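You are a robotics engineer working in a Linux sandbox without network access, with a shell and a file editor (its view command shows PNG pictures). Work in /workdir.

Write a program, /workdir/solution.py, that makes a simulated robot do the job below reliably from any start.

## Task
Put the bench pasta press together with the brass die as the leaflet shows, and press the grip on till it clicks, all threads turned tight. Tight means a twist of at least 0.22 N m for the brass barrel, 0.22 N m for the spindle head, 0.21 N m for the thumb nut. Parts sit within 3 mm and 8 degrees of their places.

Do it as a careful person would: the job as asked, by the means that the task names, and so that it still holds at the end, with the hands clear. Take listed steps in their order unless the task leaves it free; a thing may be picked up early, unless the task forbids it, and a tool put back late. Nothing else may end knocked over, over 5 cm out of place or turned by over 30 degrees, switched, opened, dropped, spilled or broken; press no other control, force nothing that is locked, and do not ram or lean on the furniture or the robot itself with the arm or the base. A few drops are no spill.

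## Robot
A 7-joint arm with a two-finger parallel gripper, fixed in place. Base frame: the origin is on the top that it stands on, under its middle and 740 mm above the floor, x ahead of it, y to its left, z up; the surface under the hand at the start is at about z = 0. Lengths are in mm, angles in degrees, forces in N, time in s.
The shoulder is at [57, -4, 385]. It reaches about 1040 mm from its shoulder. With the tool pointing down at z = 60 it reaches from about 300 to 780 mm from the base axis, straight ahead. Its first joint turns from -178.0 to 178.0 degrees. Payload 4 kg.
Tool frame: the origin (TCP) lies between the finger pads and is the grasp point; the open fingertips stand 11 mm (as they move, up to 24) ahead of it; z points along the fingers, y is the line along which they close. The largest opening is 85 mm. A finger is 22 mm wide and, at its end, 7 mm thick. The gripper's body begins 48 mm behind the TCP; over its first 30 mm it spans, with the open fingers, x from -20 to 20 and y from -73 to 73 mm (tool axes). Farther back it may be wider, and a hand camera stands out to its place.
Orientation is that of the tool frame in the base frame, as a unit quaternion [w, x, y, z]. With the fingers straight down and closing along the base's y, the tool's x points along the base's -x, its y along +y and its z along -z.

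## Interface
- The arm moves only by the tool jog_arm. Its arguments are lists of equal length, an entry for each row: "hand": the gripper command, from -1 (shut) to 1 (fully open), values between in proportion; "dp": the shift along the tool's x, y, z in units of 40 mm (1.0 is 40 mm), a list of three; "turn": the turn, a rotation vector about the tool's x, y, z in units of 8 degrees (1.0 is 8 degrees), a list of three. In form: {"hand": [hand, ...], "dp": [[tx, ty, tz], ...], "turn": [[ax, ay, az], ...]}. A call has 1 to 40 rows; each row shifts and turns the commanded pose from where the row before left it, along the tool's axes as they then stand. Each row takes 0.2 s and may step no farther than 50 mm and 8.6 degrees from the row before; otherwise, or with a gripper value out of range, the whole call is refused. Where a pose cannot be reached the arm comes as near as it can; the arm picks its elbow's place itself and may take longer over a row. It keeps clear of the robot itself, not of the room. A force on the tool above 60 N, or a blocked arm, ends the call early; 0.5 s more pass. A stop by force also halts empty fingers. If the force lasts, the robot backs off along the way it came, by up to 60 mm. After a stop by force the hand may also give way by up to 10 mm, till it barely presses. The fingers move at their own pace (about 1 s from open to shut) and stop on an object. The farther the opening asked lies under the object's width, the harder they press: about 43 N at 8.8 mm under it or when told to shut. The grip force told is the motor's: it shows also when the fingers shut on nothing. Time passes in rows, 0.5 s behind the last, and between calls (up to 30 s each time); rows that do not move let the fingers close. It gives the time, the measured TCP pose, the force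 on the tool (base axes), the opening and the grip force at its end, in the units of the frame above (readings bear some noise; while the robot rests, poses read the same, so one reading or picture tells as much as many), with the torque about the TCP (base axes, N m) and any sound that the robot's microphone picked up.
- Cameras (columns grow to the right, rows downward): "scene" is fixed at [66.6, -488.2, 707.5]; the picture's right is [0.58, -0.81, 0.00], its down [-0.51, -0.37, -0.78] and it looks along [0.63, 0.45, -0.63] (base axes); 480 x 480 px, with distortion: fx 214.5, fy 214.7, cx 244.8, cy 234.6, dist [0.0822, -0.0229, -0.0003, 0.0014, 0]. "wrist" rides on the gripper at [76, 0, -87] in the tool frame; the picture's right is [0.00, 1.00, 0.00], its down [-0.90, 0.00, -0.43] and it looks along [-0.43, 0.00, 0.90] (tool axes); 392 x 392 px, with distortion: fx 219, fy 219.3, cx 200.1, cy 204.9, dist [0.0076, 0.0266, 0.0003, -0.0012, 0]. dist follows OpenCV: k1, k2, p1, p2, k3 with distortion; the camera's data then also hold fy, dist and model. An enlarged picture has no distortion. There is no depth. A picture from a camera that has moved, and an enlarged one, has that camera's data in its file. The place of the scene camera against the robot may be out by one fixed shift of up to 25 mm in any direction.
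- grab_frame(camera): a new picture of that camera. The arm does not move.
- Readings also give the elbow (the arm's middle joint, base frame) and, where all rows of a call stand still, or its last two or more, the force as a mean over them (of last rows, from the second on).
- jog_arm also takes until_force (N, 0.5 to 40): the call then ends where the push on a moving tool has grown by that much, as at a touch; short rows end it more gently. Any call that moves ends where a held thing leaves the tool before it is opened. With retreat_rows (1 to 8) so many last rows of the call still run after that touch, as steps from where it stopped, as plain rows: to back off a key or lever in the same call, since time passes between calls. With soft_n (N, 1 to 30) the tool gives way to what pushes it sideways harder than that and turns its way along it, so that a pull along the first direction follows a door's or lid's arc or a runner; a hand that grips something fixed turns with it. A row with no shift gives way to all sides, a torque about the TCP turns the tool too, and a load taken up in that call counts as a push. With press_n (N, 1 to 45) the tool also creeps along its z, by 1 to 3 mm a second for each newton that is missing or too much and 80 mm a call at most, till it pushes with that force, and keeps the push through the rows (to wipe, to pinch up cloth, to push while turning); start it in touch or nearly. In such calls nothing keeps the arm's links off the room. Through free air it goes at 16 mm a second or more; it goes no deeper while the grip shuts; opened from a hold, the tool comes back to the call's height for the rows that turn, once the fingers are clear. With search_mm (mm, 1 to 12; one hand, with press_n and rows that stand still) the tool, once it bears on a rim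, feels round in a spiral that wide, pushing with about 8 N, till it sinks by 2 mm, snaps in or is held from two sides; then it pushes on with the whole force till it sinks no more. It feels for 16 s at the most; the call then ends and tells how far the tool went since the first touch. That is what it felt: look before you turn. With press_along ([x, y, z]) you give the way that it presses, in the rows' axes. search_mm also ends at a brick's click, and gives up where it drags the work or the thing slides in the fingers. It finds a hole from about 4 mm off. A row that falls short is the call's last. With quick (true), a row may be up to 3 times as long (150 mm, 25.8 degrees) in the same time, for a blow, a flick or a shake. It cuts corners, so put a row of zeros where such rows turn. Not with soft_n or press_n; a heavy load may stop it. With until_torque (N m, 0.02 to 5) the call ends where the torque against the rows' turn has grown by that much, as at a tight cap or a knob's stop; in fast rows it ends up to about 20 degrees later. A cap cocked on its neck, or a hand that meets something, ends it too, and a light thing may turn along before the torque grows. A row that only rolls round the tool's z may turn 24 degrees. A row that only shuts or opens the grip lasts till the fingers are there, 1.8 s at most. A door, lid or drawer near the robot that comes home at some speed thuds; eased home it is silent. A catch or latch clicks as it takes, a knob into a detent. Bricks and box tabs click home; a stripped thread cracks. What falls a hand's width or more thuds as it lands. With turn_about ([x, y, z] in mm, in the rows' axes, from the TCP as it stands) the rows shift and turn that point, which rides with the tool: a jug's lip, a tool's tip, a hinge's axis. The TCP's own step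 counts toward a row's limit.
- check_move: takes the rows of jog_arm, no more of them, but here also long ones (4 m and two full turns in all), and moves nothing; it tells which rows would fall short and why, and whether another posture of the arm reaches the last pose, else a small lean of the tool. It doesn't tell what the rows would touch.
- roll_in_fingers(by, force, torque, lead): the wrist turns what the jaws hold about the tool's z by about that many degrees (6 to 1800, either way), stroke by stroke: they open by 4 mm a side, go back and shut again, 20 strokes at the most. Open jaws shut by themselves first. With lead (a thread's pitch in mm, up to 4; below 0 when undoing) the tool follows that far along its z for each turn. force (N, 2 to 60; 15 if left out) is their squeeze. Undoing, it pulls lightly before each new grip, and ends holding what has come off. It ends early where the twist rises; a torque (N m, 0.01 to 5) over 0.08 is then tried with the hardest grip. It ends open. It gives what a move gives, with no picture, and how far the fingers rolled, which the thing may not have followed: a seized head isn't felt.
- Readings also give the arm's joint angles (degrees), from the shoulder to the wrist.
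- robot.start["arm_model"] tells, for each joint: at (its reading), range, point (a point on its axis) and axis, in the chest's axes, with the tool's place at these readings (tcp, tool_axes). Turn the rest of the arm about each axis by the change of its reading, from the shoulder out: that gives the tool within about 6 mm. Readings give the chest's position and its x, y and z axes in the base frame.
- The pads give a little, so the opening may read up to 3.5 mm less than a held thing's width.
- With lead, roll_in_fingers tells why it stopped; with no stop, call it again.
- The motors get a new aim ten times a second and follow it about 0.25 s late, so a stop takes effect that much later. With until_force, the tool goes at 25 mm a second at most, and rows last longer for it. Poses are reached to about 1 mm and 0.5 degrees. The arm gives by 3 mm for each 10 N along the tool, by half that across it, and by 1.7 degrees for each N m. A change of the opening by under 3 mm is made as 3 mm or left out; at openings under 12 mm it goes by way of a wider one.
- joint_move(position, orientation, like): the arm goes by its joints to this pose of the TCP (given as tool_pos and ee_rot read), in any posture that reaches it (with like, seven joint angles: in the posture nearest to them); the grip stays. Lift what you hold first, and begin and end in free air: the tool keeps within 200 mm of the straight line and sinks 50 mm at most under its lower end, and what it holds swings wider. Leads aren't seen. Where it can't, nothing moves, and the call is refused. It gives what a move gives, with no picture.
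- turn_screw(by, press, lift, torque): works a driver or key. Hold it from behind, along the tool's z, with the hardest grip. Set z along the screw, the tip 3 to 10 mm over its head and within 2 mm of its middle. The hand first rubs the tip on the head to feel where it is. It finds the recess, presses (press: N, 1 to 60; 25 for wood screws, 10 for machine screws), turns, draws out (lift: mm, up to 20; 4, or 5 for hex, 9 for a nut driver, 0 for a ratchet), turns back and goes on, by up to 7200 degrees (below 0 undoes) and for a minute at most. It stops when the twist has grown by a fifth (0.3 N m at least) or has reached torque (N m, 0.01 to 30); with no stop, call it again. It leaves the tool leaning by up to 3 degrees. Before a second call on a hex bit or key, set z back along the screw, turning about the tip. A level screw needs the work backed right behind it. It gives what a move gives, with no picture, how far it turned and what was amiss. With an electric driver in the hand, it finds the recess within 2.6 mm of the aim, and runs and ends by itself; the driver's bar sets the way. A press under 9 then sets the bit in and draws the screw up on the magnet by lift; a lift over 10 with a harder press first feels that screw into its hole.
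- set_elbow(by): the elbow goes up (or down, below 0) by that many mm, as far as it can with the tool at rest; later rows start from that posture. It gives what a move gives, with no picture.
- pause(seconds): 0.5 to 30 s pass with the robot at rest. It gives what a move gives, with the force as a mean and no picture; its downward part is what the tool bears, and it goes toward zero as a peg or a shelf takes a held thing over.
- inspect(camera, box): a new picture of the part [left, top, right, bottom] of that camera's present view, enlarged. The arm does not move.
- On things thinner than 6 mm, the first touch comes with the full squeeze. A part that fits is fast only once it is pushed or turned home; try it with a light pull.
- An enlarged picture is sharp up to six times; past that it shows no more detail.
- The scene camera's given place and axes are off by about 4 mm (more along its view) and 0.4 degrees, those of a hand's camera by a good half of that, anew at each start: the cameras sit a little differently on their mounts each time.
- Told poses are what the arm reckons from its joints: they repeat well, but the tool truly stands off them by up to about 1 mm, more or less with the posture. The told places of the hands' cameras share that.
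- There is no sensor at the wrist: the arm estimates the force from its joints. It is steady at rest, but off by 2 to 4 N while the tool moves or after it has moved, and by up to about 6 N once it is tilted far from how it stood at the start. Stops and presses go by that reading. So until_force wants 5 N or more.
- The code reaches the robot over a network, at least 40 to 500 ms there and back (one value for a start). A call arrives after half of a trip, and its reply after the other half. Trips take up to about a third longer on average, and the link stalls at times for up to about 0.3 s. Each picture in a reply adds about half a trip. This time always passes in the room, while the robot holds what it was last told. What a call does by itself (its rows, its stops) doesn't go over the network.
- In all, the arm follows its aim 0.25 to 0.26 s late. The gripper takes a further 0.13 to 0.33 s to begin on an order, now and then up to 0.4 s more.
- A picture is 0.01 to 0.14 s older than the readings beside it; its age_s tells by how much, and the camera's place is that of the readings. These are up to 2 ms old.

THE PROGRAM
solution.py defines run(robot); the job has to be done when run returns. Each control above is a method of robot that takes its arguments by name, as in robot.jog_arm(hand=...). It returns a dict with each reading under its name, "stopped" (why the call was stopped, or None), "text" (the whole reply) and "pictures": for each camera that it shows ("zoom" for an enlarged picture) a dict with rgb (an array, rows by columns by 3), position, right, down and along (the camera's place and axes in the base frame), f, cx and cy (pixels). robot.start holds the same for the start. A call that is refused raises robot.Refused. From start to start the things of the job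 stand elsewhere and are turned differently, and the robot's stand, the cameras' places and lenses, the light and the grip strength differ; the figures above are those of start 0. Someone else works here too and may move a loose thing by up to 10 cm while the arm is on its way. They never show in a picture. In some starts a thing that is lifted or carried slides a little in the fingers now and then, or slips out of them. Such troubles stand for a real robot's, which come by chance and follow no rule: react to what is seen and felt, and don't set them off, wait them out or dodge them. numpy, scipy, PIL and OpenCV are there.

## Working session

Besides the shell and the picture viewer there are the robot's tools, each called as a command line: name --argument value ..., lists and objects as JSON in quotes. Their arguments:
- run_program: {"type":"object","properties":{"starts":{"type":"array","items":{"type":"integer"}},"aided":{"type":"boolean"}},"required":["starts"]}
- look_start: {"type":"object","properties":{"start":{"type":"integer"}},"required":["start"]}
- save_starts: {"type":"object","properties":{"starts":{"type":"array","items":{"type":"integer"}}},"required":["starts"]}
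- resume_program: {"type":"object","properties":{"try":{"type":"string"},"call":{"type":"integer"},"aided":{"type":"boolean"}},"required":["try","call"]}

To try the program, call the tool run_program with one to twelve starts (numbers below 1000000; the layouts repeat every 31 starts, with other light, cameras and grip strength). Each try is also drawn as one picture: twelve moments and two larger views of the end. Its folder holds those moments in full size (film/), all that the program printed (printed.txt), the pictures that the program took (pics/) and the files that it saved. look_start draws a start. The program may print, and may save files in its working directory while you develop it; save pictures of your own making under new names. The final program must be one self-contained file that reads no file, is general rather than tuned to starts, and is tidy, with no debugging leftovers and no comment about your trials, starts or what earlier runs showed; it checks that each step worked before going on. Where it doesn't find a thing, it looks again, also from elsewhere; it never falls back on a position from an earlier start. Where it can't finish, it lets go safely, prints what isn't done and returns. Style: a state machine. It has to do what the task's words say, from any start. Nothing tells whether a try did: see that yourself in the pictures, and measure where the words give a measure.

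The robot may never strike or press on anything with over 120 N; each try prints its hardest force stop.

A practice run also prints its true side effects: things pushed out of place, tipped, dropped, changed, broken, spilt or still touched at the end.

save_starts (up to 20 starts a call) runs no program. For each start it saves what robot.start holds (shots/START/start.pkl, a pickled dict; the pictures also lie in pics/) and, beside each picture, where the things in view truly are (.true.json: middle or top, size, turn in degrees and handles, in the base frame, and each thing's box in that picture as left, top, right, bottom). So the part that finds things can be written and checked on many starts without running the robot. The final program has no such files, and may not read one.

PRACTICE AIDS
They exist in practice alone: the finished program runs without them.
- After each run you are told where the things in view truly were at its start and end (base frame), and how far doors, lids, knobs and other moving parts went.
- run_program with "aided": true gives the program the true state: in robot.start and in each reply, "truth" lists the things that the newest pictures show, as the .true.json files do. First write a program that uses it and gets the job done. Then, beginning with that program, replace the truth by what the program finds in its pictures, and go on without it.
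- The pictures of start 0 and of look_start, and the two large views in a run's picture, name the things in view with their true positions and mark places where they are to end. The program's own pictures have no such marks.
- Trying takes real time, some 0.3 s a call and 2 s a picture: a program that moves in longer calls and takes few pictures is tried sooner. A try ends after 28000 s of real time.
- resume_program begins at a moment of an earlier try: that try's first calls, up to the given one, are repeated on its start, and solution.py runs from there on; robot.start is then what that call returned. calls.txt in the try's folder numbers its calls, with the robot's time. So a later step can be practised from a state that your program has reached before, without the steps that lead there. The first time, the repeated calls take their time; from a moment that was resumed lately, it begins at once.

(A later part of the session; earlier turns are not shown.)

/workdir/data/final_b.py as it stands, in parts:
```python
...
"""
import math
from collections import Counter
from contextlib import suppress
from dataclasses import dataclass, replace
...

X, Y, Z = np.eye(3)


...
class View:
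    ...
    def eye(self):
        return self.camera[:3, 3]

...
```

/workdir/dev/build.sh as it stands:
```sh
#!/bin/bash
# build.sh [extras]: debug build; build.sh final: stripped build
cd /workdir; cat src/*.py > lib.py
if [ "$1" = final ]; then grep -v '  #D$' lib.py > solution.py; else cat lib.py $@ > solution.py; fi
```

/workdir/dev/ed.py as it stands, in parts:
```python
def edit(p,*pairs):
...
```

```bash
cd /workdir; cat > tmp/e2.py <<'EOF'
import sys; sys.path.insert(0,'dev')
from ed import edit
edit('00_head.py', 'import math\n', 'import math\nimport warnings\n',
 'X, Y, Z = np.eye(3)\n', 'warnings.filterwarnings("ignore", "Gimbal lock")  # a straight wrist has many sets of Euler angles, and any will do\n\nX, Y, Z = np.eye(3)\n')
EOF
python tmp/e2.py; dev/build.sh; cp data/final_b.py solution.py; cat dev/dry.py | head -120; nproc; cat dev/t_drop.py
```

```text
"""kinematic dry run with perfect perception"""
import sys; sys.path[:0]=['/workdir/dev']
from off import *
import types, builtins
OK=lambda: Fit(np.eye(4),np.eye(4),1.,1000.)
lib.note=lambda *a:None; lib.checkpoint=lambda *a:None; lib.print=lambda *a:None
lib.refine=lambda t,v,h:(t,OK()); lib.fit=lambda *a,**k:OK(); lib.recognise=lambda *a:None; lib.recognise_rest=lambda *a:None
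def mbp(p,*a): return p,OK()
lib.shows_white=lambda *a:True; mbp.tries=0; lib.measure_between_pads=mbp; lib.measure_mounted=lambda p,v,h:(p,OK())
EV=[]
def lg(*a):
    if a[0]=='=====': EV.append(a[1][:3].lower())
    if a[0]=='SETBACK': EV.append('!'+str(a[1]))
    if a[0]=='push': EV.append(f'<{a[1] and (a[1][0],a[1][2])}>')
    if a[0]=='plan': EV.append(f'[{a[1][0]}{a[2]}/{a[8]}/{a[10]}]')
lib.log=lg
class Dry(Job):
    def __init__(s,k):
        super().__init__(Fake(pickle.load(open(f'/workdir/shots/{k}/start.pkl','rb')))); a=s.arm; s.calibrated=True; s.PATIENCE=5
        a.picture=lambda *x:types.SimpleNamespace(eye=carry(a.tool,CAMERA_PLACE),n=0)
        def call(control,**k):
            if control=='joint_move':
                q=np.array(k['like']); r=s.router().rooms(np.linspace(a.joints,q,30)); 
                if r.min()<min(r[0].min(),r[-1].min(),3)-2.5: EV.append(f'!!graze{r.min():.0f}')
                setq(s,q)
            if control=='roll_in_fingers': return 'twist'
            if control=='jog_arm':
                if s.held and k.get('until_force')==18:
                    r=min(s.router().rooms(s.model.polish(a.joints[None],(a.aim@pose(np.array(k['dp'][0])*40*n))[None,:3,3],a.aim[None,:3,:3])[0])[0,1:1+len(s.bench.things())].min() for n in range(1,len(k['dp'])+1))
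                    if r<-2.5: EV.append(f'!!lift{r:.0f}')
                T=a.aim; q=a.joints
                for dp,tn in zip(k['dp'],k['turn']):
                    T=T@twist(np.r_[np.array(dp)*40,np.array(tn)*8]); q2,good=s.model.polish(q[None],T[None,:3,3],T[None,:3,:3],5)
                    if not good[0] or s.model.margin(q2).min()<0: EV.append('!!short'); break
                    q=q2[0]
                keep=a.aim; setq(s,q); a.aim=keep
                if arm_room(s.model,q[None],s.bench.things())[0]<0: EV.append('!!arm')
                w=(k['hand'][0]+1)*42.5
                a.reading['opening']=s.held_width if abs(s.held_width-12-w)<.01 or (s.held_width<12 and w==0) else w
                if k.get('press_n',0)>11: a.heard+='snap'
                if k.get('until_force')==6: return 'touch'
        a.call=call
    def sweep(s,found,*a): found.update({sh:1 for sh in s.bench.loose})
    def sight_square(s,v): pass
    def seek_rest(s,v,p): pass
    def park(s):
        sh=s.held.shape; r=super().park(); t=s.bench.loose[sh]
        if sh is CRANK and t.axis[2]>.3: s.bench.loose[sh]=Thing(sh,pose(t.middle*[1,1,0],turn(Z,bearing(t.pose[:3,0])))@resting(sh))
        EV.append('>%d'%angle_between(t.axis,Z)); return r
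    def go(s,until=None):
        EV.clear(); st=s.next_task()
        while st is not State.DONE:
            if until and until in s.secured: return True
            EV.append(st.name[:3].lower())
            if st is State.GIVE_UP: s.give_up(); return False
            try: st=getattr(s,st.name.lower())()
            except Setback as e: EV.append('!'+str(e)); st=s.detour(State.RECOVER,str(e))
        return True
W=pickle.load(open('/workdir/data/worlds.pkl','rb'))
def world(k,n=0):
    j=Dry(k); b=j.bench; w={SH[x]:Thing(SH[x],p.copy()) for x,p in W[k].items()}
    b.set_stand(w.pop(STAND)); b.fixtures.update({s:w.pop(s) for s in (LEAFLET,REST) if s in w}); b.loose=w
    for st in STEPS[:n]:
        sh=st.shape; del b.loose[sh]; b.mounted[sh]=Thing(sh,b.seats(sh,st.home)[0][0]); b.mounted[sh].pose[:3,:3]=b.stand.pose[:3,:3]; j.secured.add(sh)
    if n:
        q=j.model.postures(pose(b.stand.place+Z*400,axes_from(-Z,b.stand.place)))[0]; setq(j,q[np.argmin(j.model.strain(q))])
    return j
def put(j,sh,lie,rng,near,far=130):
    for _ in range(500):
        c=near+heading(rng.uniform(0,360))*rng.uniform(0,far)
        t=Thing(sh,pose(c*[1,1,0],turn(Z,rng.uniform(0,360)))@resting(sh,*lie[:2]))
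        if clearance(carry(t.pose,sh.corners)[None],0.,j.bench.things(sh))[0]>2 and j.bench.on_table(t.middle): break
    j.bench.loose[sh]=t; j.bench.upset.add(sh); return t
short=lambda: ' '.join(k for k,_ in __import__('itertools').groupby(e for e in EV if e not in('loc','tak','che','fas','rec','mou','pre','fin','par','nud')))
if __name__=='__main__':
    mode,half=sys.argv[1],int(sys.argv[2])
    if mode=='all':
        for k in list(W)[half::2]:
            t=time.time(); j=world(k); ok=j.go(); builtins.print(k,ok,short(),round(time.time()-t),flush=True)
    else:
        rng=np.random.default_rng(half)
        for n,st in enumerate(STEPS):
            if mode!='drop' and mode not in st.shape.name: continue
            for lie in LIES[st.shape]:
                for rep in range(int(sys.argv[3])):
                    k=list(W)[rng.integers(len(W))]; t0=time.time(); j=world(k,n)
                    t=put(j,st.shape,lie,rng,j.bench.stand.place if rep%2 else j.bench.loose[st.shape].middle)
                    ok=j.go(st.shape); builtins.print(st.shape.name,lie[:2],k,carry(inverse(j.bench.stand.pose),t.middle)[:2].round(),'OK' if ok else 'FAIL',short()[:230],round(time.time()-t0),flush=True)
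2


import zlib
DROPS = 1
class Clumsy(Job):
    def __init__(self, robot):
        super().__init__(robot)
        self.dropped = Counter(); self.rng = np.random.default_rng(zlib.crc32(robot.start['pictures']['wrist']['rgb'].tobytes()))
    def truth(self, shape):
        t = getattr(SEEN[-1], 'truth', {}).get(shape.name)
        return t and (t['centre'], 'tilt', t['tilt'])
    def take(self):
        p = self.bench.loose[self.subject]
        log('TRUE', p.shape.name, self.truth(p.shape), 'est', p.middle, round(angle_between(p.axis, Z)))
        return super().take()
    def mount(self):
        shape = self.held.shape
        if self.dropped[shape] >= DROPS: return super().mount()
        self.dropped[shape] += 1
        step = self.step; rise = step.entry + HOVER - step.rest
        planner = Planner(self.model, self.bench.things())
        reach = next((r for goals in self.bench.seats(shape, step.rest) if (r := planner.set_down(self.hold, goals, self.arm.joints))), None)
        if reach:
            tool = pose(Z * rise) @ reach.tool
            q, good = self.model.polish(reach.posture[None], tool[None, :3, 3], tool[None, :3, :3], 6)
            stops = self.router().route(self.arm.joints, q[0])
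            if stops:
                path = [self.arm.joints, *stops]; s = self.rng.uniform(0, len(stops)); k = int(s)
                self.arm.follow(list(stops[:k]) + [path[k] + (s - k) * (path[k + 1] - path[k])])
        log('DROP', shape.name, self.in_hand.middle, round(angle_between(self.in_hand.axis, Z)))
        self.arm.set_opening(self.held_width + 14)
        self.setbacks[len(self.secured)] = 0
        raise Setback('DROP')
def run(robot):
    global print
    import builtins; say = builtins.print; print = lambda *a, **k: say(*a, **k) if k or isinstance(a[0], str) else None
    Clumsy(robot).run()
```

```bash
cd /workdir; (python dev/dry.py all 0 > tmp/dry0.txt 2>&1; python dev/dry.py all 1 > tmp/dry1.txt 2>&1) & 
cd /workdir; cat lib.py dev/t_drop.py > solution.py; python -c "import ast;ast.parse(open('/workdir/solution.py').read())"
```

```text
(no output)
```

run_program --starts '[40,41,44,45,48,50]' --aided true

```text
start 40: the program ran to its end; ended at 2757 s after 1166 calls; force stops 0; side effects: bp rest was pushed out of place; bp piston was dropped, not set down; bp crank was dropped, not set down; picture: runs/058_start40/film.png
truly, at the start (base frame, mm): brass die middle [254.0, 367.0, 9.0], turned 159.0 degrees; piston middle [244.0, 197.0, 21.0], turned -134.0 degrees; crank arm middle [647.0, 315.0, 23.0], turned 172.0 degrees; brass barrel middle [358.0, 39.0, 33.0], turned 120.0 degrees; spindle head middle [487.0, 254.0, 19.0], turned -174.0 degrees; thumb nut middle [350.0, 258.0, 10.0], turned 49.0 degrees; wooden grip middle [753.0, 279.0, 13.0], turned 140.0 degrees
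truly, at the end (base frame, mm): crank arm middle [430.0, 316.0, 254.0], turned 21.0 degrees; brass barrel middle [390.0, 300.0, 138.0], turned -57.0 degrees; spindle head middle [390.0, 300.0, 220.0], turned 112.0 degrees; thumb nut middle [456.0, 333.0, 255.0], turned -3.0 degrees; wooden grip middle [692.0, 232.0, 13.0], turned 48.0 degrees; crank rest middle [632.0, 243.0, 6.0], turned -37.0 degrees
Not done: thumb nut, wooden grip; the thumb nut is not on the press.

start 41: the program ran to its end; ended at 3048 s after 1427 calls; force stops 0; side effects: bp other die was pushed out of place; bp head was dropped, not set down; bp piston was dropped, not set down; bp crank was dropped, not set down; picture: runs/058_start41/film.png
truly, at the start (base frame, mm): brass die middle [38.0, 371.0, 9.0], turned -16.0 degrees; piston middle [383.0, 233.0, 21.0], turned -15.0 degrees; crank arm middle [727.0, 143.0, 14.0], turned -77.0 degrees; brass barrel middle [162.0, 311.0, 33.0], turned 25.0 degrees; spindle head middle [473.0, 252.0, 19.0], turned -118.0 degrees; thumb nut middle [620.0, 159.0, 10.0], turned -179.0 degrees; wooden grip middle [524.0, 389.0, 13.0], turned 98.0 degrees; crank rest middle [592.0, 215.0, 6.0], turned 0.0 degrees
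truly, at the end (base frame, mm): crank arm middle [421.0, 272.0, 258.0], turned -43.0 degrees; brass barrel middle [390.0, 300.0, 138.0], turned 71.0 degrees; spindle head middle [390.0, 300.0, 220.0], turned 138.0 degrees; thumb nut middle [390.0, 300.0, 264.0], turned -145.0 degrees; wooden grip middle [593.0, 723.0, 13.0], turned 118.0 degrees
Not done: wooden grip; the wooden grip is not on the press.

start 44: the program ran to its end; ended at 2050 s after 781 calls; force stops 0; side effects: bp piston was dropped, not set down; bp crank was dropped, not set down; picture: runs/058_start44/film.png
truly, at the start (base frame, mm): brass die middle [340.0, 154.0, 9.0], turned 4.0 degrees; piston middle [220.0, 204.0, 21.0], turned 0.0 degrees; crank arm middle [624.0, 235.0, 14.0], turned 166.0 degrees; brass barrel middle [317.0, 6.0, 33.0], turned 68.0 degrees; spindle head middle [679.0, 358.0, 19.0], turned -154.0 degrees; thumb nut middle [499.0, 161.0, 10.0], turned 174.0 degrees; wooden grip middle [761.0, 161.0, 13.0], turned 89.0 degrees; crank rest middle [592.0, 115.0, 6.0], turned 0.0 degrees; leaflet middle [394.0, 507.0, 133.0], turned 2.0 degrees
truly, at the end (base frame, mm): crank arm middle [424.0, 224.0, 258.0], turned 35.0 degrees; brass barrel middle [390.0, 200.0, 138.0], turned 146.0 degrees; spindle head middle [390.0, 200.0, 220.0], turned 126.0 degrees; thumb nut middle [390.0, 200.0, 264.0], turned -151.0 degrees; wooden grip middle [462.0, 250.0, 280.0], turned 16.0 degrees; crank rest middle [592.0, 115.0, 6.0], turned 0.0 degrees; leaflet middle [394.0, 507.0, 133.0], turned 2.0 degrees
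The press is together: its threads are tight and the grip has clicked on.

start 45: the program ran to its end; ended at 1999 s after 869 calls; force stops 0; side effects: none; picture: runs/058_start45/film.png
truly, at the start (base frame, mm): brass die middle [93.0, 331.0, 9.0], turned -113.0 degrees; piston middle [-109.0, 458.0, 21.0], turned -127.0 degrees; crank arm middle [243.0, 435.0, 14.0], turned 47.0 degrees; brass barrel middle [-43.0, 366.0, 33.0], turned 167.0 degrees; spindle head middle [115.0, 490.0, 19.0], turned 86.0 degrees; thumb nut middle [336.0, 610.0, 10.0], turned 26.0 degrees; wooden grip middle [409.0, 719.0, 13.0], turned -171.0 degrees; crank rest middle [266.0, 571.0, 6.0], turned 45.0 degrees
truly, at the end (base frame, mm): crank arm middle [101.0, 506.0, 258.0], turned 25.0 degrees; brass barrel middle [63.0, 488.0, 138.0], turned 0.0 degrees; spindle head middle [63.0, 488.0, 220.0], turned -65.0 degrees; thumb nut middle [63.0, 488.0, 264.0], turned -2.0 degrees; wooden grip middle [143.0, 525.0, 280.0], turned -79.0 degrees; crank rest middle [266.0, 571.0, 6.0], turned 45.0 degrees
The press is together: its threads are tight and the grip has clicked on.

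start 48: the program ran to its end; ended at 2194 s after 772 calls; force stops 0; side effects: none; picture: runs/058_start48/film.png
truly, at the start (base frame, mm): brass die middle [312.0, 124.0, 9.0], turned 124.0 degrees; piston middle [343.0, -31.0, 21.0], turned -152.0 degrees; crank arm middle [496.0, -176.0, 14.0], turned -122.0 degrees; brass barrel middle [256.0, -75.0, 33.0], turned 125.0 degrees; spindle head middle [661.0, -274.0, 19.0], turned 37.0 degrees; thumb nut middle [543.0, -219.0, 10.0], turned 140.0 degrees; wooden grip middle [367.0, -358.0, 13.0], turned -63.0 degrees; leaflet middle [630.0, -8.0, 133.0], turned -50.0 degrees
truly, at the end (base frame, mm): crank arm middle [456.0, -150.0, 258.0], turned -23.0 degrees; brass barrel middle [417.0, -134.0, 138.0], turned 18.0 degrees; spindle head middle [417.0, -134.0, 220.0], turned -22.0 degrees; thumb nut middle [417.0, -134.0, 264.0], turned 140.0 degrees; wooden grip middle [498.0, -168.0, 280.0], turned 29.0 degrees; leaflet middle [630.0, -8.0, 133.0], turned -50.0 degrees; crank rest middle [497.0, -334.0, 6.0], turned -45.0 degrees
The press is together: its threads are tight and the grip has clicked on.

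start 50: the program ran to its end; ended at 1922 s after 731 calls; force stops 0; side effects: bp barrel was dropped, not set down; bp piston was dropped, not set down; bp head was dropped, not set down; bp crank was dropped, not set down; picture: runs/058_start50/film.png
truly, at the start (base frame, mm): brass die middle [108.0, 317.0, 9.0], turned -95.0 degrees; piston middle [344.0, 159.0, 21.0], turned 115.0 degrees; crank arm middle [619.0, 274.0, 14.0], turned -90.0 degrees; brass barrel middle [222.0, 265.0, 33.0], turned 16.0 degrees; spindle head middle [556.0, 343.0, 19.0], turned 77.0 degrees; thumb nut middle [487.0, 239.0, 10.0], turned -166.0 degrees; wooden grip middle [494.0, 163.0, 13.0], turned 150.0 degrees; crank rest middle [592.0, 165.0, 6.0], turned 0.0 degrees; leaflet middle [346.0, 548.0, 133.0], turned -5.0 degrees
truly, at the end (base frame, mm): crank arm middle [431.0, 265.0, 254.0], turned 19.0 degrees; brass barrel middle [390.0, 250.0, 138.0], turned -175.0 degrees; spindle head middle [390.0, 250.0, 220.0], turned -161.0 degrees; thumb nut middle [841.0, 633.0, 14.0], turned -51.0 degrees; wooden grip middle [425.0, -26.0, 13.0], turned -76.0 degrees; crank rest middle [592.0, 165.0, 6.0], turned 0.0 degrees; leaflet middle [345.0, 552.0, 133.0], turned -3.0 degrees
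Not done: thumb nut, wooden grip; the thumb nut can't be reached.
```

```bash
cd /workdir; cp data/final_b.py solution.py; grep -c True tmp/dry0.txt tmp/dry1.txt; grep -v " True " tmp/dry0.txt tmp/dry1.txt | cut -c1-200; ls runs/058_start40 | head; grep -n "=====\|SETBACK\|DROP\|knocked" runs/058_start40/log.txt | tail -70 | cut -c1-150
```

```text
tmp/dry0.txt:16
tmp/dry1.txt:15
calls.txt
dbg
film
film.png
log.txt
pics
printed.txt
solution.py
475:===== LOCATE 4 t 1178.7 call 384
483:===== TAKE 4 t 1191.5 call 391
494:===== PARK 4 t 1225.2 call 399
501:===== LOCATE 4 t 1236.9 call 405
509:===== TAKE 4 t 1246.4 call 412
520:===== MOUNT 4 t 1271.5 call 420
533:===== CHECK 5 t 1291.8 call 429
536:===== LOCATE 5 t 1295.2 call 431
542:knocked thumb nut [377.9 280.8   9.5]
553:===== TAKE 5 t 1320.8 call 445
564:===== MOUNT 5 t 1339.6 call 453
570:DROP thumb nut [391.4 301.  319.8] 0
572:SETBACK DROP
573:===== RECOVER 5 t 1355.1 call 459
576:===== CHECK 6 t 1359.3 call 461
602:SETBACK the thumb nut is not on the press
603:===== RECOVER 5 t 1394.0 call 476
605:===== CHECK 5 t 1402.5 call 477
608:===== SURVEY 5 t 1404.7 call 479
616:===== SEARCH 5 t 1435.7 call 489
734:SETBACK the thumb nut is nowhere on the table
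735:===== RECOVER 6 t 1588.7 call 570
737:===== CHECK 6 t 1592.9 call 571
760:SETBACK the thumb nut is not on the press
761:===== RECOVER 5 t 1624.8 call 583
763:===== CHECK 5 t 1633.8 call 584
767:===== SURVEY 5 t 1639.5 call 587
773:===== SEARCH 5 t 1661.1 call 595
900:SETBACK the thumb nut is nowhere on the table
901:===== RECOVER 6 t 1794.6 call 680
903:===== CHECK 6 t 1798.8 call 681
929:SETBACK the thumb nut is not on the press
930:===== RECOVER 5 t 1833.6 call 696
932:===== CHECK 5 t 1842.8 call 697
935:===== SURVEY 5 t 1845.3 call 699
942:===== SEARCH 5 t 1867.2 call 708
1082:SETBACK the thumb nut is nowhere on the table
1083:===== RECOVER 6 t 1993.4 call 797
1085:===== CHECK 6 t 2004.3 call 798
1108:SETBACK the thumb nut is not on the press
1109:===== RECOVER 5 t 2036.0 call 810
1111:===== CHECK 5 t 2044.3 call 811
1114:===== SURVEY 5 t 2046.5 call 813
1121:===== SEARCH 5 t 2077.7 call 822
1244:SETBACK the thumb nut is nowhere on the table
1245:===== RECOVER 6 t 2229.4 call 906
1247:===== CHECK 6 t 2235.6 call 907
1271:SETBACK the thumb nut is not on the press
1272:===== RECOVER 5 t 2273.4 call 920
1274:===== CHECK 5 t 2282.3 call 921
1277:===== SURVEY 5 t 2284.5 call 923
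1284:===== SEARCH 5 t 2315.7 call 932
1373:===== LOCATE 5 t 2394.8 call 990
1385:SETBACK the thumb nut is no longer where it was
1386:===== RECOVER 5 t 2422.2 call 1001
1388:===== SURVEY 5 t 2426.6 call 1002
1403:===== LOCATE 5 t 2463.9 call 1017
1415:SETBACK the thumb nut is no longer where it was
1416:===== RECOVER 5 t 2481.9 call 1028
1418:===== SURVEY 5 t 2486.2 call 1029
1430:===== LOCATE 5 t 2524.2 call 1043
1444:SETBACK the thumb nut is no longer where it was
1445:===== RECOVER 5 t 2543.3 call 1055
1447:===== SURVEY 5 t 2547.6 call 1056
1459:===== SEARCH 5 t 2585.9 call 1070
1583:SETBACK the thumb nut is nowhere on the table
1584:===== RECOVER 6 t 2711.9 call 1152
1586:===== CHECK 6 t 2716.2 call 1153
1609:SETBACK the thumb nut is not on the press
1610:===== GIVE_UP 5 t 2748.6 call 1165
```

```bash
cd /workdir; for s in 41 50; do echo "--- $s"; grep -n "SETBACK\|DROP\|knocked" runs/058_start$s/log.txt | tail -24 | cut -c1-150; done; grep -c knocked runs/058_*/log.txt
```

```text
--- 41
342:DROP piston [393.4 302.7 254.4] 1
344:SETBACK DROP
373:SETBACK the piston is not on the press
454:DROP spindle head [461.8 254.1 295.1] 101
456:SETBACK DROP
570:DROP crank arm [633.2 230.2 211.7] 0
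572:SETBACK DROP
683:DROP thumb nut [390.5 300.7 306.8] 0
685:SETBACK DROP
756:SETBACK the wooden grip is no longer where it was
888:SETBACK the wooden grip is nowhere on the table
920:SETBACK the wooden grip is not on the press
1065:SETBACK the wooden grip is nowhere on the table
1097:SETBACK the wooden grip is not on the press
1247:SETBACK the wooden grip is nowhere on the table
1281:SETBACK the wooden grip is not on the press
1416:SETBACK the wooden grip is nowhere on the table
1448:SETBACK the wooden grip is not on the press
1595:SETBACK the wooden grip is nowhere on the table
1627:SETBACK the wooden grip is not on the press
1777:SETBACK the wooden grip is nowhere on the table
1811:SETBACK the wooden grip is not on the press
1940:SETBACK the wooden grip is nowhere on the table
1972:SETBACK the wooden grip is not on the press
--- 50
354:DROP spindle head [563.4 404.2 219.5] 111
356:SETBACK DROP
478:SETBACK the crank arm has left the fingers
521:DROP crank arm [429.9 262.7 339.8] 0
523:SETBACK DROP
552:SETBACK the crank arm is not on the press
593:SETBACK the arm was stopped on its way: the held thing left the tool; the commanded pose is now the measured one
671:DROP thumb nut [393.  248.3 346. ] 0
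673:SETBACK DROP
701:SETBACK the thumb nut is not on the press
711:knocked wooden grip [424.5 -27.7  12.8]
806:SETBACK the thumb nut has been moved
826:SETBACK the thumb nut doesn't show in the same place from both sides
840:SETBACK the thumb nut doesn't show in the same place from both sides
856:SETBACK the thumb nut can't be reached
870:SETBACK the thumb nut can't be reached
884:SETBACK the thumb nut can't be reached
898:SETBACK the thumb nut can't be reached
912:SETBACK the thumb nut can't be reached
926:SETBACK the thumb nut can't be reached
940:SETBACK the thumb nut can't be reached
954:SETBACK the thumb nut can't be reached
968:SETBACK the thumb nut can't be reached
982:SETBACK the thumb nut can't be reached
runs/058_start40/log.txt:3
runs/058_start41/log.txt:0
runs/058_start44/log.txt:2
runs/058_start45/log.txt:1
runs/058_start48/log.txt:1
runs/058_start50/log.txt:2
```

```bash
cd /workdir; dev/build.sh final; python dev/lint.py; cp solution.py data/final_c.py; rm -rf data/src_c; cp -r src data/src_c; md5sum solution.py; wc -l solution.py; diff data/final_b.py solution.py
```

```text
blank runs [] prints ['print("The press is together: its threads are tight and ', 'print(f"Not done: {\', \'.join(missing) or \'tidying up\'}; ']
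b4ea2a894bbca68115f14100ef796298  solution.py
2433 solution.py
5a6
> import warnings
15a17,18
> warnings.filterwarnings("ignore", "Gimbal lock")  # a straight wrist has many sets of Euler angles, and any will do
> 
1514,1515c1517,1518
<     def push(self, thing, start):
<         """The best Push with the shut fingers that moves a thing towards open room and easy reach, or None."""
---
>     def push(self, thing, start, height):
>         """The best Push with the shut fingertips at a height that moves a thing towards open room and easy reach, or None."""
1522c1525
<         tools[:, 2, 3] += 4 - (place_balls(tools, balls)[..., 2] - balls[:, 3])[:, balls[:, 3] < 6.5].min(1)
---
>         tools[:, 2, 3] += height - (place_balls(tools, balls)[..., 2] - balls[:, 3])[:, balls[:, 3] < 6.5].min(1)
1643a1647,1652
>     def knocked(self, thing):
>         """Whether a part that was taken to be undisturbed has changed its place since another one fell."""
>         before = self.loose.get(thing.shape)
>         moved = before is None or math.dist(before.middle, thing.middle) > 4
>         return self.fallen and moved and thing.shape in STEP_OF.keys() - self.upset
> 
1814c1823
<         known = lambda: [bench.loose[shape] for shape in found if shape in bench.loose]
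---
>         known = lambda: [bench.loose[shape] for shape in found]
1821a1831,1833
>                 if thing and bench.knocked(thing):
>                     bench.upset.add(thing.shape)
>                     thing, result = recognise(close, point, shapes, bench.upset) or (None, None)
1824a1837,1838
>                     for gone in found.keys() - bench.loose.keys():
>                         del found[gone]
1834,1837c1848,1849
<     def seek_rest(self, view):
<         """Searches the table in a view piece by piece, from the stand outward, till the crank's rest is known."""
<         pieces = sorted(((x, y, 0) for x in range(-320, 321, 160) for y in (-220, -60, 100)), key=np.linalg.norm)
<         points = carry(self.bench.stand.pose, np.array(pieces))
---
>     def seek_rest(self, view, points):
>         """Searches round those of some points that a view shows, one by one, till the crank's rest is known."""
1848,1849c1860,1861
<             self.sight_rest(thing.middle)
<             self.seek_rest(self.arm.picture())
---
>             rings = [heading(side) * far for far, step in ((0, 360), (150, 60), (280, 30)) for side in range(0, 360, step)]
>             self.seek_rest(self.arm.picture(), thing.middle + rings)
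1978c1990
<     TROUBLES = Setback, ValueError, cv2.error  # a picture or a plan with nothing in it raises one of the last two
---
>     TROUBLES = Setback, ValueError, LookupError, cv2.error  # a picture or a plan with nothing in it raises one of the last three
2074a2087
>         pieces = sorted(((x, y, 0) for x in range(-320, 321, 160) for y in (-220, -60, 100)), key=np.linalg.norm)
2086c2099
<                 self.seek_rest(self.sweep(found))
---
>                 self.seek_rest(self.sweep(found), carry(stand.pose, np.array(pieces)))
2120a2134,2135
>         if self.detours > 2:
>             bench.upset.add(shape)
2203c2218
<         """Pushes a part that can't be taken where it lies a little way into the open."""
---
>         """Pushes a part that can't be taken where it lies a little way into the open: at its foot, or else over low things."""
2206,2208c2221,2223
<         push = Planner(self.model, bench.things(shape)).push(part, arm.joints)
<         arm.set_opening(0)
<         if not (push and self.go_near(push.tool @ pose(-Z * STAND_OFF), push.posture)):
---
>         planner = Planner(self.model, bench.things(shape))
>         push = planner.push(part, arm.joints, 4) or planner.push(part, arm.joints, REST.height + 3)
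>         if push is None:
2209a2225,2227
>         arm.set_opening(0)
>         if not self.go_near(push.tool @ pose(-Z * STAND_OFF), push.posture):
>             raise Setback(f"there is no free way to the {shape.name}")
```

run_program --starts '[204,205,206,207,208,209,210,211,212,213,214,215]'

```text
start 204: the program ran to its end; ended at 1543 s after 574 calls; force stops 0; side effects: none; picture: runs/059_start204/film.png
truly, at the start (base frame, mm): brass die middle [393.0, 311.0, 9.0], turned 27.0 degrees; piston middle [682.0, 38.0, 21.0], turned -1.0 degrees; crank arm middle [538.0, 35.0, 14.0], turned -88.0 degrees; brass barrel middle [575.0, 176.0, 33.0], turned -175.0 degrees; spindle head middle [503.0, 331.0, 19.0], turned 124.0 degrees; thumb nut middle [359.0, 210.0, 10.0], turned -56.0 degrees; wooden grip middle [174.0, 380.0, 13.0], turned 56.0 degrees; crank rest middle [258.0, 235.0, 6.0], turned -180.0 degrees
truly, at the end (base frame, mm): crank arm middle [418.0, 148.0, 258.0], turned -178.0 degrees; brass barrel middle [460.0, 150.0, 138.0], turned 126.0 degrees; spindle head middle [460.0, 150.0, 220.0], turned 93.0 degrees; thumb nut middle [460.0, 150.0, 264.0], turned -89.0 degrees; wooden grip middle [372.0, 146.0, 280.0], turned -40.0 degrees; crank rest middle [258.0, 235.0, 6.0], turned -180.0 degrees
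The press is together: its threads are tight and the grip has clicked on.

start 205: the program ran to its end; ended at 1192 s after 362 calls; force stops 0; side effects: none; picture: runs/059_start205/film.png
truly, at the start (base frame, mm): brass die middle [108.0, 317.0, 9.0], turned -95.0 degrees; piston middle [344.0, 159.0, 21.0], turned 115.0 degrees; crank arm middle [619.0, 274.0, 14.0], turned -90.0 degrees; brass barrel middle [222.0, 265.0, 33.0], turned 16.0 degrees; spindle head middle [556.0, 343.0, 19.0], turned 77.0 degrees; thumb nut middle [487.0, 239.0, 10.0], turned -166.0 degrees; wooden grip middle [494.0, 163.0, 13.0], turned 150.0 degrees; leaflet middle [346.0, 548.0, 133.0], turned -5.0 degrees; blue die middle [120.0, 160.0, 9.0], turned 0.0 degrees
truly, at the end (base frame, mm): crank arm middle [426.0, 271.0, 258.0], turned 30.0 degrees; brass barrel middle [390.0, 250.0, 138.0], turned 120.0 degrees; spindle head middle [390.0, 250.0, 220.0], turned -59.0 degrees; thumb nut middle [390.0, 250.0, 264.0], turned 148.0 degrees; wooden grip middle [466.0, 294.0, 280.0], turned 180.0 degrees; leaflet middle [346.0, 548.0, 133.0], turned -5.0 degrees
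The press is together: its threads are tight and the grip has clicked on.

start 206: the program ran to its end; ended at 1311 s after 402 calls; force stops 0; side effects: none; picture: runs/059_start206/film.png
truly, at the start (base frame, mm): brass die middle [385.0, -47.0, 9.0], turned -157.0 degrees; piston middle [320.0, 234.0, 21.0], turned 6.0 degrees; crank arm middle [528.0, 2.0, 14.0], turned 111.0 degrees; brass barrel middle [120.0, 293.0, 33.0], turned 145.0 degrees; spindle head middle [665.0, -75.0, 19.0], turned -105.0 degrees; thumb nut middle [534.0, -102.0, 10.0], turned -50.0 degrees; wooden grip middle [622.0, -315.0, 13.0], turned 17.0 degrees; leaflet middle [550.0, 225.0, 133.0], turned -45.0 degrees
truly, at the end (base frame, mm): crank arm middle [377.0, -22.0, 258.0], turned -44.0 degrees; brass barrel middle [346.0, 7.0, 138.0], turned -61.0 degrees; spindle head middle [346.0, 7.0, 220.0], turned 47.0 degrees; thumb nut middle [346.0, 7.0, 264.0], turned -82.0 degrees; wooden grip middle [409.0, -54.0, 280.0], turned 72.0 degrees; crank rest middle [429.0, -196.0, 6.0], turned -45.0 degrees; leaflet middle [550.0, 225.0, 133.0], turned -45.0 degrees
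The press is together: its threads are tight and the grip has clicked on.

start 207: the program ran to its end; ended at 1247 s after 425 calls; force stops 0; side effects: none; picture: runs/059_start207/film.png
truly, at the start (base frame, mm): brass die middle [393.0, -65.0, 9.0], turned 158.0 degrees; piston middle [430.0, 101.0, 21.0], turned 45.0 degrees; crank arm middle [686.0, -413.0, 14.0], turned -149.0 degrees; brass barrel middle [224.0, -146.0, 33.0], turned -143.0 degrees; spindle head middle [565.0, -107.0, 19.0], turned 58.0 degrees; thumb nut middle [663.0, -312.0, 10.0], turned 43.0 degrees; wooden grip middle [459.0, -309.0, 13.0], turned 91.0 degrees
truly, at the end (base frame, mm): crank arm middle [506.0, -101.0, 258.0], turned -65.0 degrees; brass barrel middle [488.0, -64.0, 138.0], turned 71.0 degrees; spindle head middle [488.0, -64.0, 220.0], turned -64.0 degrees; thumb nut middle [488.0, -64.0, 264.0], turned 17.0 degrees; wooden grip middle [525.0, -143.0, 280.0], turned 75.0 degrees; crank rest middle [571.0, -266.0, 6.0], turned -45.0 degrees
The press is together: its threads are tight and the grip has clicked on.

start 208: the program ran to its end; ended at 1199 s after 386 calls; force stops 0; side effects: none; picture: runs/059_start208/film.png
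truly, at the start (base frame, mm): brass die middle [548.0, 106.0, 9.0], turned -90.0 degrees; piston middle [-13.0, 477.0, 21.0], turned 144.0 degrees; crank arm middle [554.0, 396.0, 14.0], turned 46.0 degrees; brass barrel middle [387.0, 157.0, 33.0], turned 2.0 degrees; spindle head middle [344.0, 270.0, 19.0], turned -77.0 degrees; thumb nut middle [434.0, 258.0, 10.0], turned 22.0 degrees; wooden grip middle [501.0, 233.0, 13.0], turned -68.0 degrees; leaflet middle [310.0, 590.0, 133.0], turned -3.0 degrees; crank rest middle [592.0, 215.0, 6.0], turned 0.0 degrees
truly, at the end (base frame, mm): crank arm middle [420.0, 270.0, 258.0], turned -46.0 degrees; brass barrel middle [390.0, 300.0, 138.0], turned 120.0 degrees; spindle head middle [390.0, 300.0, 220.0], turned -135.0 degrees; thumb nut middle [390.0, 300.0, 264.0], turned -4.0 degrees; wooden grip middle [452.0, 237.0, 280.0], turned -92.0 degrees; crank rest middle [592.0, 215.0, 6.0], turned 0.0 degrees
The press is together: its threads are tight and the grip has clicked on.

start 209: the program ran to its end; ended at 1781 s after 588 calls; force stops 0; side effects: none; picture: runs/059_start209/film.png
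truly, at the start (base frame, mm): brass die middle [301.0, 169.0, 9.0], turned 127.0 degrees; piston middle [332.0, -209.0, 21.0], turned -99.0 degrees; crank arm middle [423.0, -149.0, 14.0], turned 41.0 degrees; brass barrel middle [385.0, 12.0, 33.0], turned 105.0 degrees; spindle head middle [553.0, -389.0, 19.0], turned 59.0 degrees; thumb nut middle [421.0, -240.0, 10.0], turned -145.0 degrees; wooden grip middle [648.0, -323.0, 13.0], turned 161.0 degrees; leaflet middle [606.0, 174.0, 133.0], turned -36.0 degrees; crank rest middle [571.0, -266.0, 6.0], turned -45.0 degrees
truly, at the end (base frame, mm): crank arm middle [528.0, -74.0, 258.0], turned -15.0 degrees; brass barrel middle [488.0, -64.0, 138.0], turned -105.0 degrees; spindle head middle [488.0, -64.0, 220.0], turned -104.0 degrees; thumb nut middle [488.0, -64.0, 264.0], turned 99.0 degrees; wooden grip middle [573.0, -86.0, 280.0], turned -119.0 degrees; crank rest middle [571.0, -266.0, 6.0], turned -45.0 degrees
The press is together: its threads are tight and the grip has clicked on.

start 210: the program ran to its end; ended at 1164 s after 434 calls; force stops 0; side effects: none; picture: runs/059_start210/film.png
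truly, at the start (base frame, mm): brass die middle [271.0, -138.0, 9.0], turned 131.0 degrees; piston middle [229.0, 180.0, 21.0], turned -62.0 degrees; crank arm middle [566.0, -37.0, 14.0], turned -134.0 degrees; brass barrel middle [423.0, 93.0, 33.0], turned -99.0 degrees; spindle head middle [386.0, -68.0, 19.0], turned 131.0 degrees; thumb nut middle [583.0, -297.0, 10.0], turned 82.0 degrees; wooden grip middle [561.0, -403.0, 13.0], turned 148.0 degrees; crank rest middle [535.0, -231.0, 6.0], turned -45.0 degrees
truly, at the end (base frame, mm): crank arm middle [482.0, -58.0, 258.0], turned -46.0 degrees; brass barrel middle [453.0, -28.0, 138.0], turned 106.0 degrees; spindle head middle [453.0, -28.0, 220.0], turned -135.0 degrees; thumb nut middle [453.0, -28.0, 264.0], turned 46.0 degrees; wooden grip middle [514.0, -91.0, 280.0], turned -97.0 degrees; crank rest middle [535.0, -231.0, 6.0], turned -45.0 degrees
The press is together: its threads are tight and the grip has clicked on.

start 211: the program ran to its end; ended at 1129 s after 409 calls; force stops 0; side effects: none; picture: runs/059_start211/film.png
truly, at the start (base frame, mm): brass die middle [216.0, 339.0, 9.0], turned -122.0 degrees; piston middle [311.0, -105.0, 21.0], turned 141.0 degrees; crank arm middle [568.0, -133.0, 14.0], turned 45.0 degrees; brass barrel middle [362.0, -7.0, 33.0], turned 84.0 degrees; spindle head middle [440.0, -103.0, 19.0], turned -147.0 degrees; thumb nut middle [618.0, -267.0, 10.0], turned -31.0 degrees; wooden grip middle [713.0, -249.0, 13.0], turned 132.0 degrees; leaflet middle [558.0, 284.0, 133.0], turned -47.0 degrees
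truly, at the end (base frame, mm): crank arm middle [459.0, 6.0, 258.0], turned -2.0 degrees; brass barrel middle [417.0, 7.0, 138.0], turned 162.0 degrees; spindle head middle [417.0, 7.0, 220.0], turned 88.0 degrees; thumb nut middle [417.0, 7.0, 264.0], turned 8.0 degrees; wooden grip middle [505.0, 4.0, 280.0], turned 103.0 degrees; crank rest middle [500.0, -196.0, 6.0], turned -45.0 degrees
The press is together: its threads are tight and the grip has clicked on.

start 212: the program ran to its end; ended at 1149 s after 400 calls; force stops 0; side effects: none; picture: runs/059_start212/film.png
truly, at the start (base frame, mm): brass die middle [382.0, 140.0, 9.0], turned -9.0 degrees; piston middle [195.0, 358.0, 21.0], turned -57.0 degrees; crank arm middle [670.0, 94.0, 14.0], turned 179.0 degrees; brass barrel middle [230.0, 174.0, 33.0], turned -33.0 degrees; spindle head middle [732.0, 290.0, 19.0], turned 10.0 degrees; thumb nut middle [571.0, 271.0, 10.0], turned -22.0 degrees; wooden grip middle [486.0, 292.0, 13.0], turned -99.0 degrees; crank rest middle [542.0, 165.0, 6.0], turned 0.0 degrees; leaflet middle [334.0, 559.0, 133.0], turned 2.0 degrees
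truly, at the end (base frame, mm): crank arm middle [379.0, 266.0, 258.0], turned 22.0 degrees; brass barrel middle [340.0, 250.0, 138.0], turned 120.0 degrees; spindle head middle [340.0, 250.0, 220.0], turned 112.0 degrees; thumb nut middle [340.0, 250.0, 264.0], turned -43.0 degrees; wooden grip middle [421.0, 283.0, 280.0], turned -60.0 degrees; leaflet middle [334.0, 559.0, 133.0], turned 2.0 degrees
The press is together: its threads are tight and the grip has clicked on.

start 213: the program ran to its end; ended at 1115 s after 411 calls; force stops 0; side effects: none; picture: runs/059_start213/film.png
truly, at the start (base frame, mm): brass die middle [97.0, 302.0, 9.0], turned -136.0 degrees; piston middle [293.0, 225.0, 21.0], turned 135.0 degrees; crank arm middle [474.0, 187.0, 26.0], turned -146.0 degrees; brass barrel middle [260.0, 345.0, 33.0], turned 117.0 degrees; spindle head middle [644.0, 339.0, 19.0], turned -14.0 degrees; thumb nut middle [492.0, 360.0, 10.0], turned -130.0 degrees; wooden grip middle [651.0, 230.0, 13.0], turned -81.0 degrees; crank rest middle [467.0, 166.0, 6.0], turned 8.0 degrees
truly, at the end (base frame, mm): crank arm middle [430.0, 289.0, 258.0], turned -15.0 degrees; brass barrel middle [390.0, 300.0, 138.0], turned -45.0 degrees; spindle head middle [390.0, 300.0, 220.0], turned 76.0 degrees; thumb nut middle [390.0, 300.0, 264.0], turned -158.0 degrees; wooden grip middle [475.0, 278.0, 280.0], turned -60.0 degrees; crank rest middle [467.0, 166.0, 6.0], turned 8.0 degrees
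The press is together: its threads are tight and the grip has clicked on.

start 214: the program ran to its end; ended at 1282 s after 393 calls; force stops 0; side effects: none; picture: runs/059_start214/film.png
truly, at the start (base frame, mm): brass die middle [153.0, 304.0, 9.0], turned 19.0 degrees; piston middle [18.0, 345.0, 21.0], turned -2.0 degrees; crank arm middle [498.0, 311.0, 14.0], turned 171.0 degrees; brass barrel middle [329.0, 186.0, 33.0], turned -78.0 degrees; spindle head middle [647.0, 232.0, 19.0], turned -143.0 degrees; thumb nut middle [563.0, 251.0, 10.0], turned 7.0 degrees; wooden grip middle [438.0, 106.0, 13.0], turned 20.0 degrees; crank rest middle [492.0, 215.0, 6.0], turned 0.0 degrees
truly, at the end (base frame, mm): crank arm middle [331.0, 307.0, 258.0], turned 9.0 degrees; brass barrel middle [290.0, 300.0, 138.0], turned 135.0 degrees; spindle head middle [290.0, 300.0, 220.0], turned -80.0 degrees; thumb nut middle [290.0, 300.0, 264.0], turned -6.0 degrees; wooden grip middle [377.0, 314.0, 280.0], turned -60.0 degrees; leaflet middle [302.0, 593.0, 133.0], turned 3.0 degrees; crank rest middle [492.0, 215.0, 6.0], turned 0.0 degrees
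The press is together: its threads are tight and the grip has clicked on.

start 215: the program ran to its end; ended at 1385 s after 499 calls; force stops 0; side effects: none; picture: runs/059_start215/film.png
truly, at the start (base frame, mm): brass die middle [705.0, -260.0, 9.0], turned 6.0 degrees; piston middle [422.0, -126.0, 21.0], turned -153.0 degrees; crank arm middle [417.0, 19.0, 21.0], turned -109.0 degrees; brass barrel middle [619.0, -368.0, 33.0], turned 100.0 degrees; spindle head middle [554.0, -290.0, 19.0], turned -104.0 degrees; thumb nut middle [630.0, -125.0, 10.0], turned -10.0 degrees; wooden grip middle [466.0, 137.0, 13.0], turned 155.0 degrees; crank rest middle [408.0, 19.0, 6.0], turned 162.0 degrees; blue die middle [757.0, -347.0, 9.0], turned 135.0 degrees; leaflet middle [297.0, -377.0, 133.0], turned 134.0 degrees
truly, at the end (base frame, mm): crank arm middle [479.0, -185.0, 258.0], turned 123.0 degrees; brass barrel middle [502.0, -219.0, 138.0], turned 104.0 degrees; spindle head middle [502.0, -219.0, 220.0], turned 124.0 degrees; thumb nut middle [502.0, -219.0, 264.0], turned -36.0 degrees; wooden grip middle [453.0, -146.0, 280.0], turned 95.0 degrees; crank rest middle [408.0, 19.0, 6.0], turned 162.0 degrees
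The press is together: its threads are tight and the grip has clicked on.
```

```bash
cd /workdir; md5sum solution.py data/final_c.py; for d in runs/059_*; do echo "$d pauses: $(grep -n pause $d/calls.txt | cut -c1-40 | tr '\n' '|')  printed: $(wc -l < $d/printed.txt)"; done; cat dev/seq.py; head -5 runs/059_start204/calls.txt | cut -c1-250
```

```text
b4ea2a894bbca68115f14100ef796298  solution.py
b4ea2a894bbca68115f14100ef796298  data/final_c.py
runs/059_start204 pauses: 77:77 135.2 s pause|298:298 749.3 s pause|329:329 820.8 s pause|359:359 895.2 s pause|475:475 1327.3 s pause|504:504 1385.4 s pause|  printed: 1
runs/059_start205 pauses:   printed: 1
runs/059_start206 pauses: 167:167 476.0 s pause|  printed: 1
runs/059_start207 pauses:   printed: 1
runs/059_start208 pauses: 162:162 411.2 s pause|  printed: 1
runs/059_start209 pauses: 168:168 463.8 s pause|263:263 780.2 s pause|313:313 945.9 s pause|330:330 998.6 s pause|403:403 1169.3 s pause|  printed: 1
runs/059_start210 pauses: 294:294 730.6 s pause|  printed: 1
runs/059_start211 pauses: 47:47 94.5 s pause|399:399 1118.6 s pause|  printed: 1
runs/059_start212 pauses:   printed: 1
runs/059_start213 pauses:   printed: 1
runs/059_start214 pauses: 260:260 753.4 s pause|  printed: 1
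runs/059_start215 pauses: 188:188 460.1 s pause|318:318 839.1 s pause|  printed: 1
import glob,cv2,sys,numpy as np
# seq.py RUN FIRST LAST COLS SIZE: zoom pictures by call number; red label = a pause came just before
run,a,b,cols,size=sys.argv[1],*map(int,sys.argv[2:6])
L=[l.split() for l in open(f'/workdir/runs/{run}/calls.txt')]
ins=[int(l[0]) for l in L if l[-1]=='inspect']; pa=[int(l[0]) for l in L if l[-1]=='pause']; P=sorted(glob.glob(f'/workdir/runs/{run}/pics/*_zoom.png')); ims=[]
for k,(n,f) in enumerate(zip(ins,P)):
    if a<=n<=b:
        im=cv2.resize(cv2.imread(f),(size,size),interpolation=cv2.INTER_AREA)
        cv2.putText(im,str(n),(3,14),0,.5,(0,0,255) if any(ins[k-1]<p<n for p in pa) else (0,255,255),1); ims.append(im)
ims+=[ims[0]*0]*(-len(ims)%cols)
cv2.imwrite('/workdir/tmp/m.png',np.vstack([np.hstack(ims[k:k+cols]) for k in range(0,len(ims),cols)]))
1 0.1 s inspect
2 0.4 s inspect
3 3.1 s joint_move
4 3.2 s inspect
5 11.5 s joint_move
```

View /workdir/runs/059_start209/film.png

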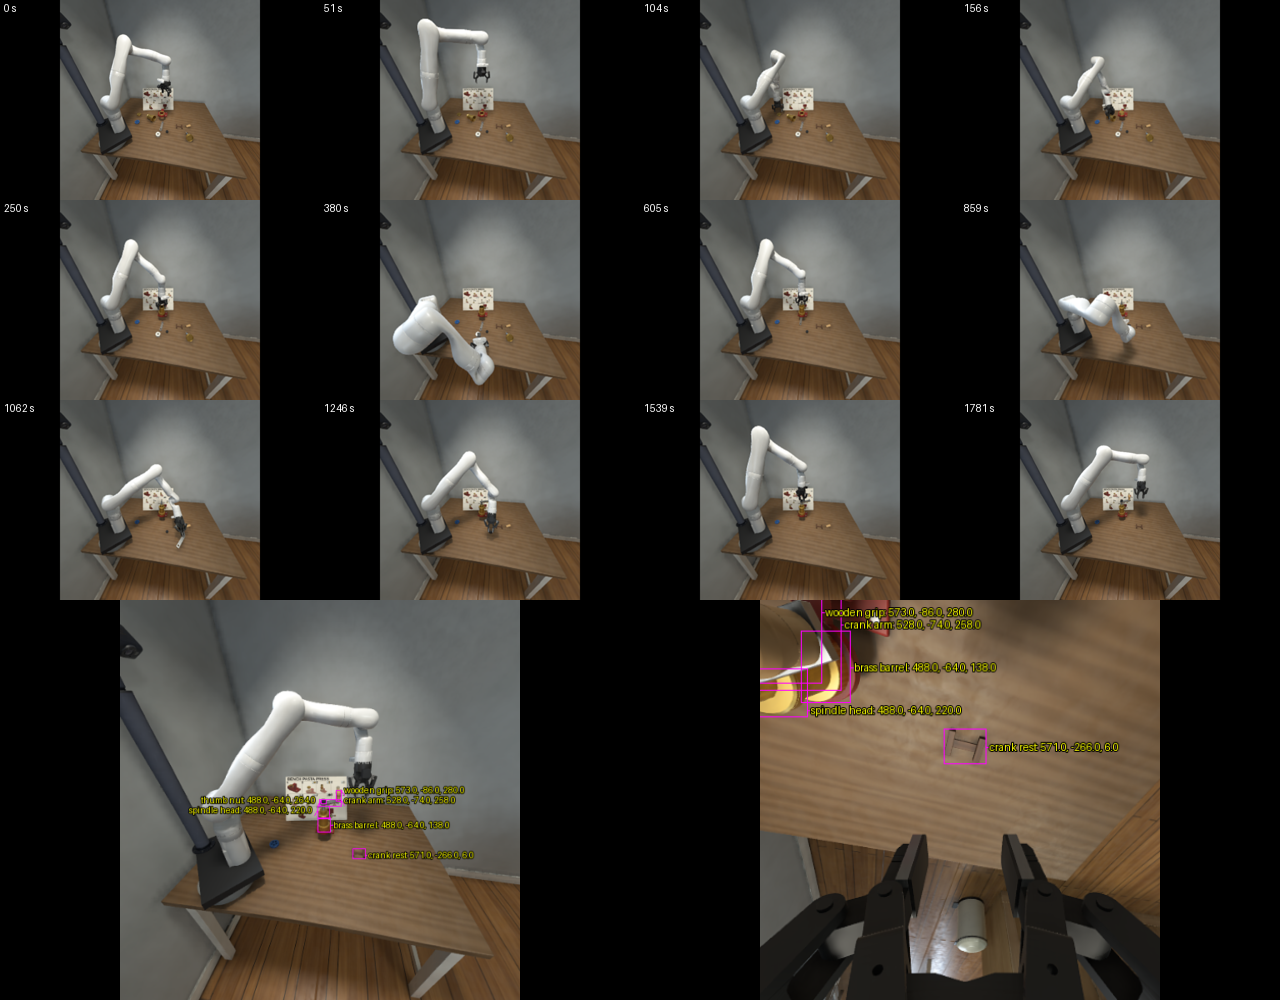

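```bash
cd /workdir; cat > dev/pauses.py <<'EOF'
import glob,cv2,sys,numpy as np
# pauses.py RUN..: for each pause, the zoom pictures before it and after it, and the calls that led to it
rows=[]
for run in sys.argv[1:]:
    L=[l.split() for l in open(f'/workdir/runs/{run}/calls.txt')]
    ins=[int(l[0]) for l in L if l[-1]=='inspect']; P=sorted(glob.glob(f'/workdir/runs/{run}/pics/*_zoom.png'))
    for p in [int(l[0]) for l in L if l[-1]=='pause']:
        print(run,p,' '.join(l[-1][:4] for l in L[p-9:p+5]))
        k=sum(n<p for n in ins); ims=[]
        for i in range(k-3,k+4):
            im=cv2.resize(cv2.imread(P[min(i,len(P)-1)]),(170,170),interpolation=cv2.INTER_AREA)
            cv2.putText(im,f'{run[-3:]}:{ins[min(i,len(P)-1)]}',(3,14),0,.5,(0,255,255) if i<k else (0,0,255),1); ims.append(im)
        rows.append(np.hstack(ims))
cv2.imwrite('/workdir/tmp/m.png',np.vstack(rows))
EOF
python dev/pauses.py 059_start204 059_start206 059_start208; cp tmp/m.png tmp/p1.png; python dev/pauses.py 059_start209 059_start210;  cp tmp/m.png tmp/p2.png; python dev/pauses.py 059_start211 059_start214 059_start215; cp tmp/m.png tmp/p3.png
```

```text
059_start204 77 insp jog_ jog_ jog_ jog_ insp join join paus jog_ join insp join insp
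059_start204 298 jog_ jog_ jog_ jog_ insp join join join paus jog_ join join insp join
059_start204 329 insp jog_ jog_ jog_ jog_ insp join join paus jog_ join insp join insp
059_start204 359 jog_ jog_ jog_ jog_ insp join join join paus jog_ join join insp join
059_start204 475 insp jog_ join insp jog_ jog_ jog_ jog_ paus jog_ join join insp insp
059_start204 504 join insp jog_ jog_ jog_ jog_ insp join paus jog_ join insp insp join
059_start206 167 join insp jog_ jog_ jog_ jog_ insp join paus jog_ join join insp join
059_start208 162 join insp join insp insp insp join insp paus join insp insp insp insp
059_start209 168 insp jog_ join insp jog_ jog_ jog_ jog_ paus jog_ join insp join insp
059_start209 263 join insp insp insp join insp insp insp paus join insp insp insp insp
059_start209 313 insp join insp jog_ join join join insp paus join join join insp insp
059_start209 330 join insp jog_ join join join join insp paus jog_ join join join insp
059_start209 403 insp jog_ jog_ jog_ jog_ insp join join paus jog_ join join insp join
059_start210 294 insp insp insp join insp jog_ join insp paus join insp insp insp insp
059_start211 47 jog_ join join insp jog_ jog_ jog_ jog_ paus jog_ join insp insp insp
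059_start211 399 insp insp join insp insp insp insp insp paus join insp insp insp insp
059_start214 260 insp insp insp join insp jog_ join insp paus join insp insp insp insp
059_start215 188 join join join insp jog_ jog_ jog_ jog_ paus jog_ jog_ join join join
059_start215 318 insp jog_ join insp jog_ jog_ jog_ jog_ paus jog_ join join insp insp
```

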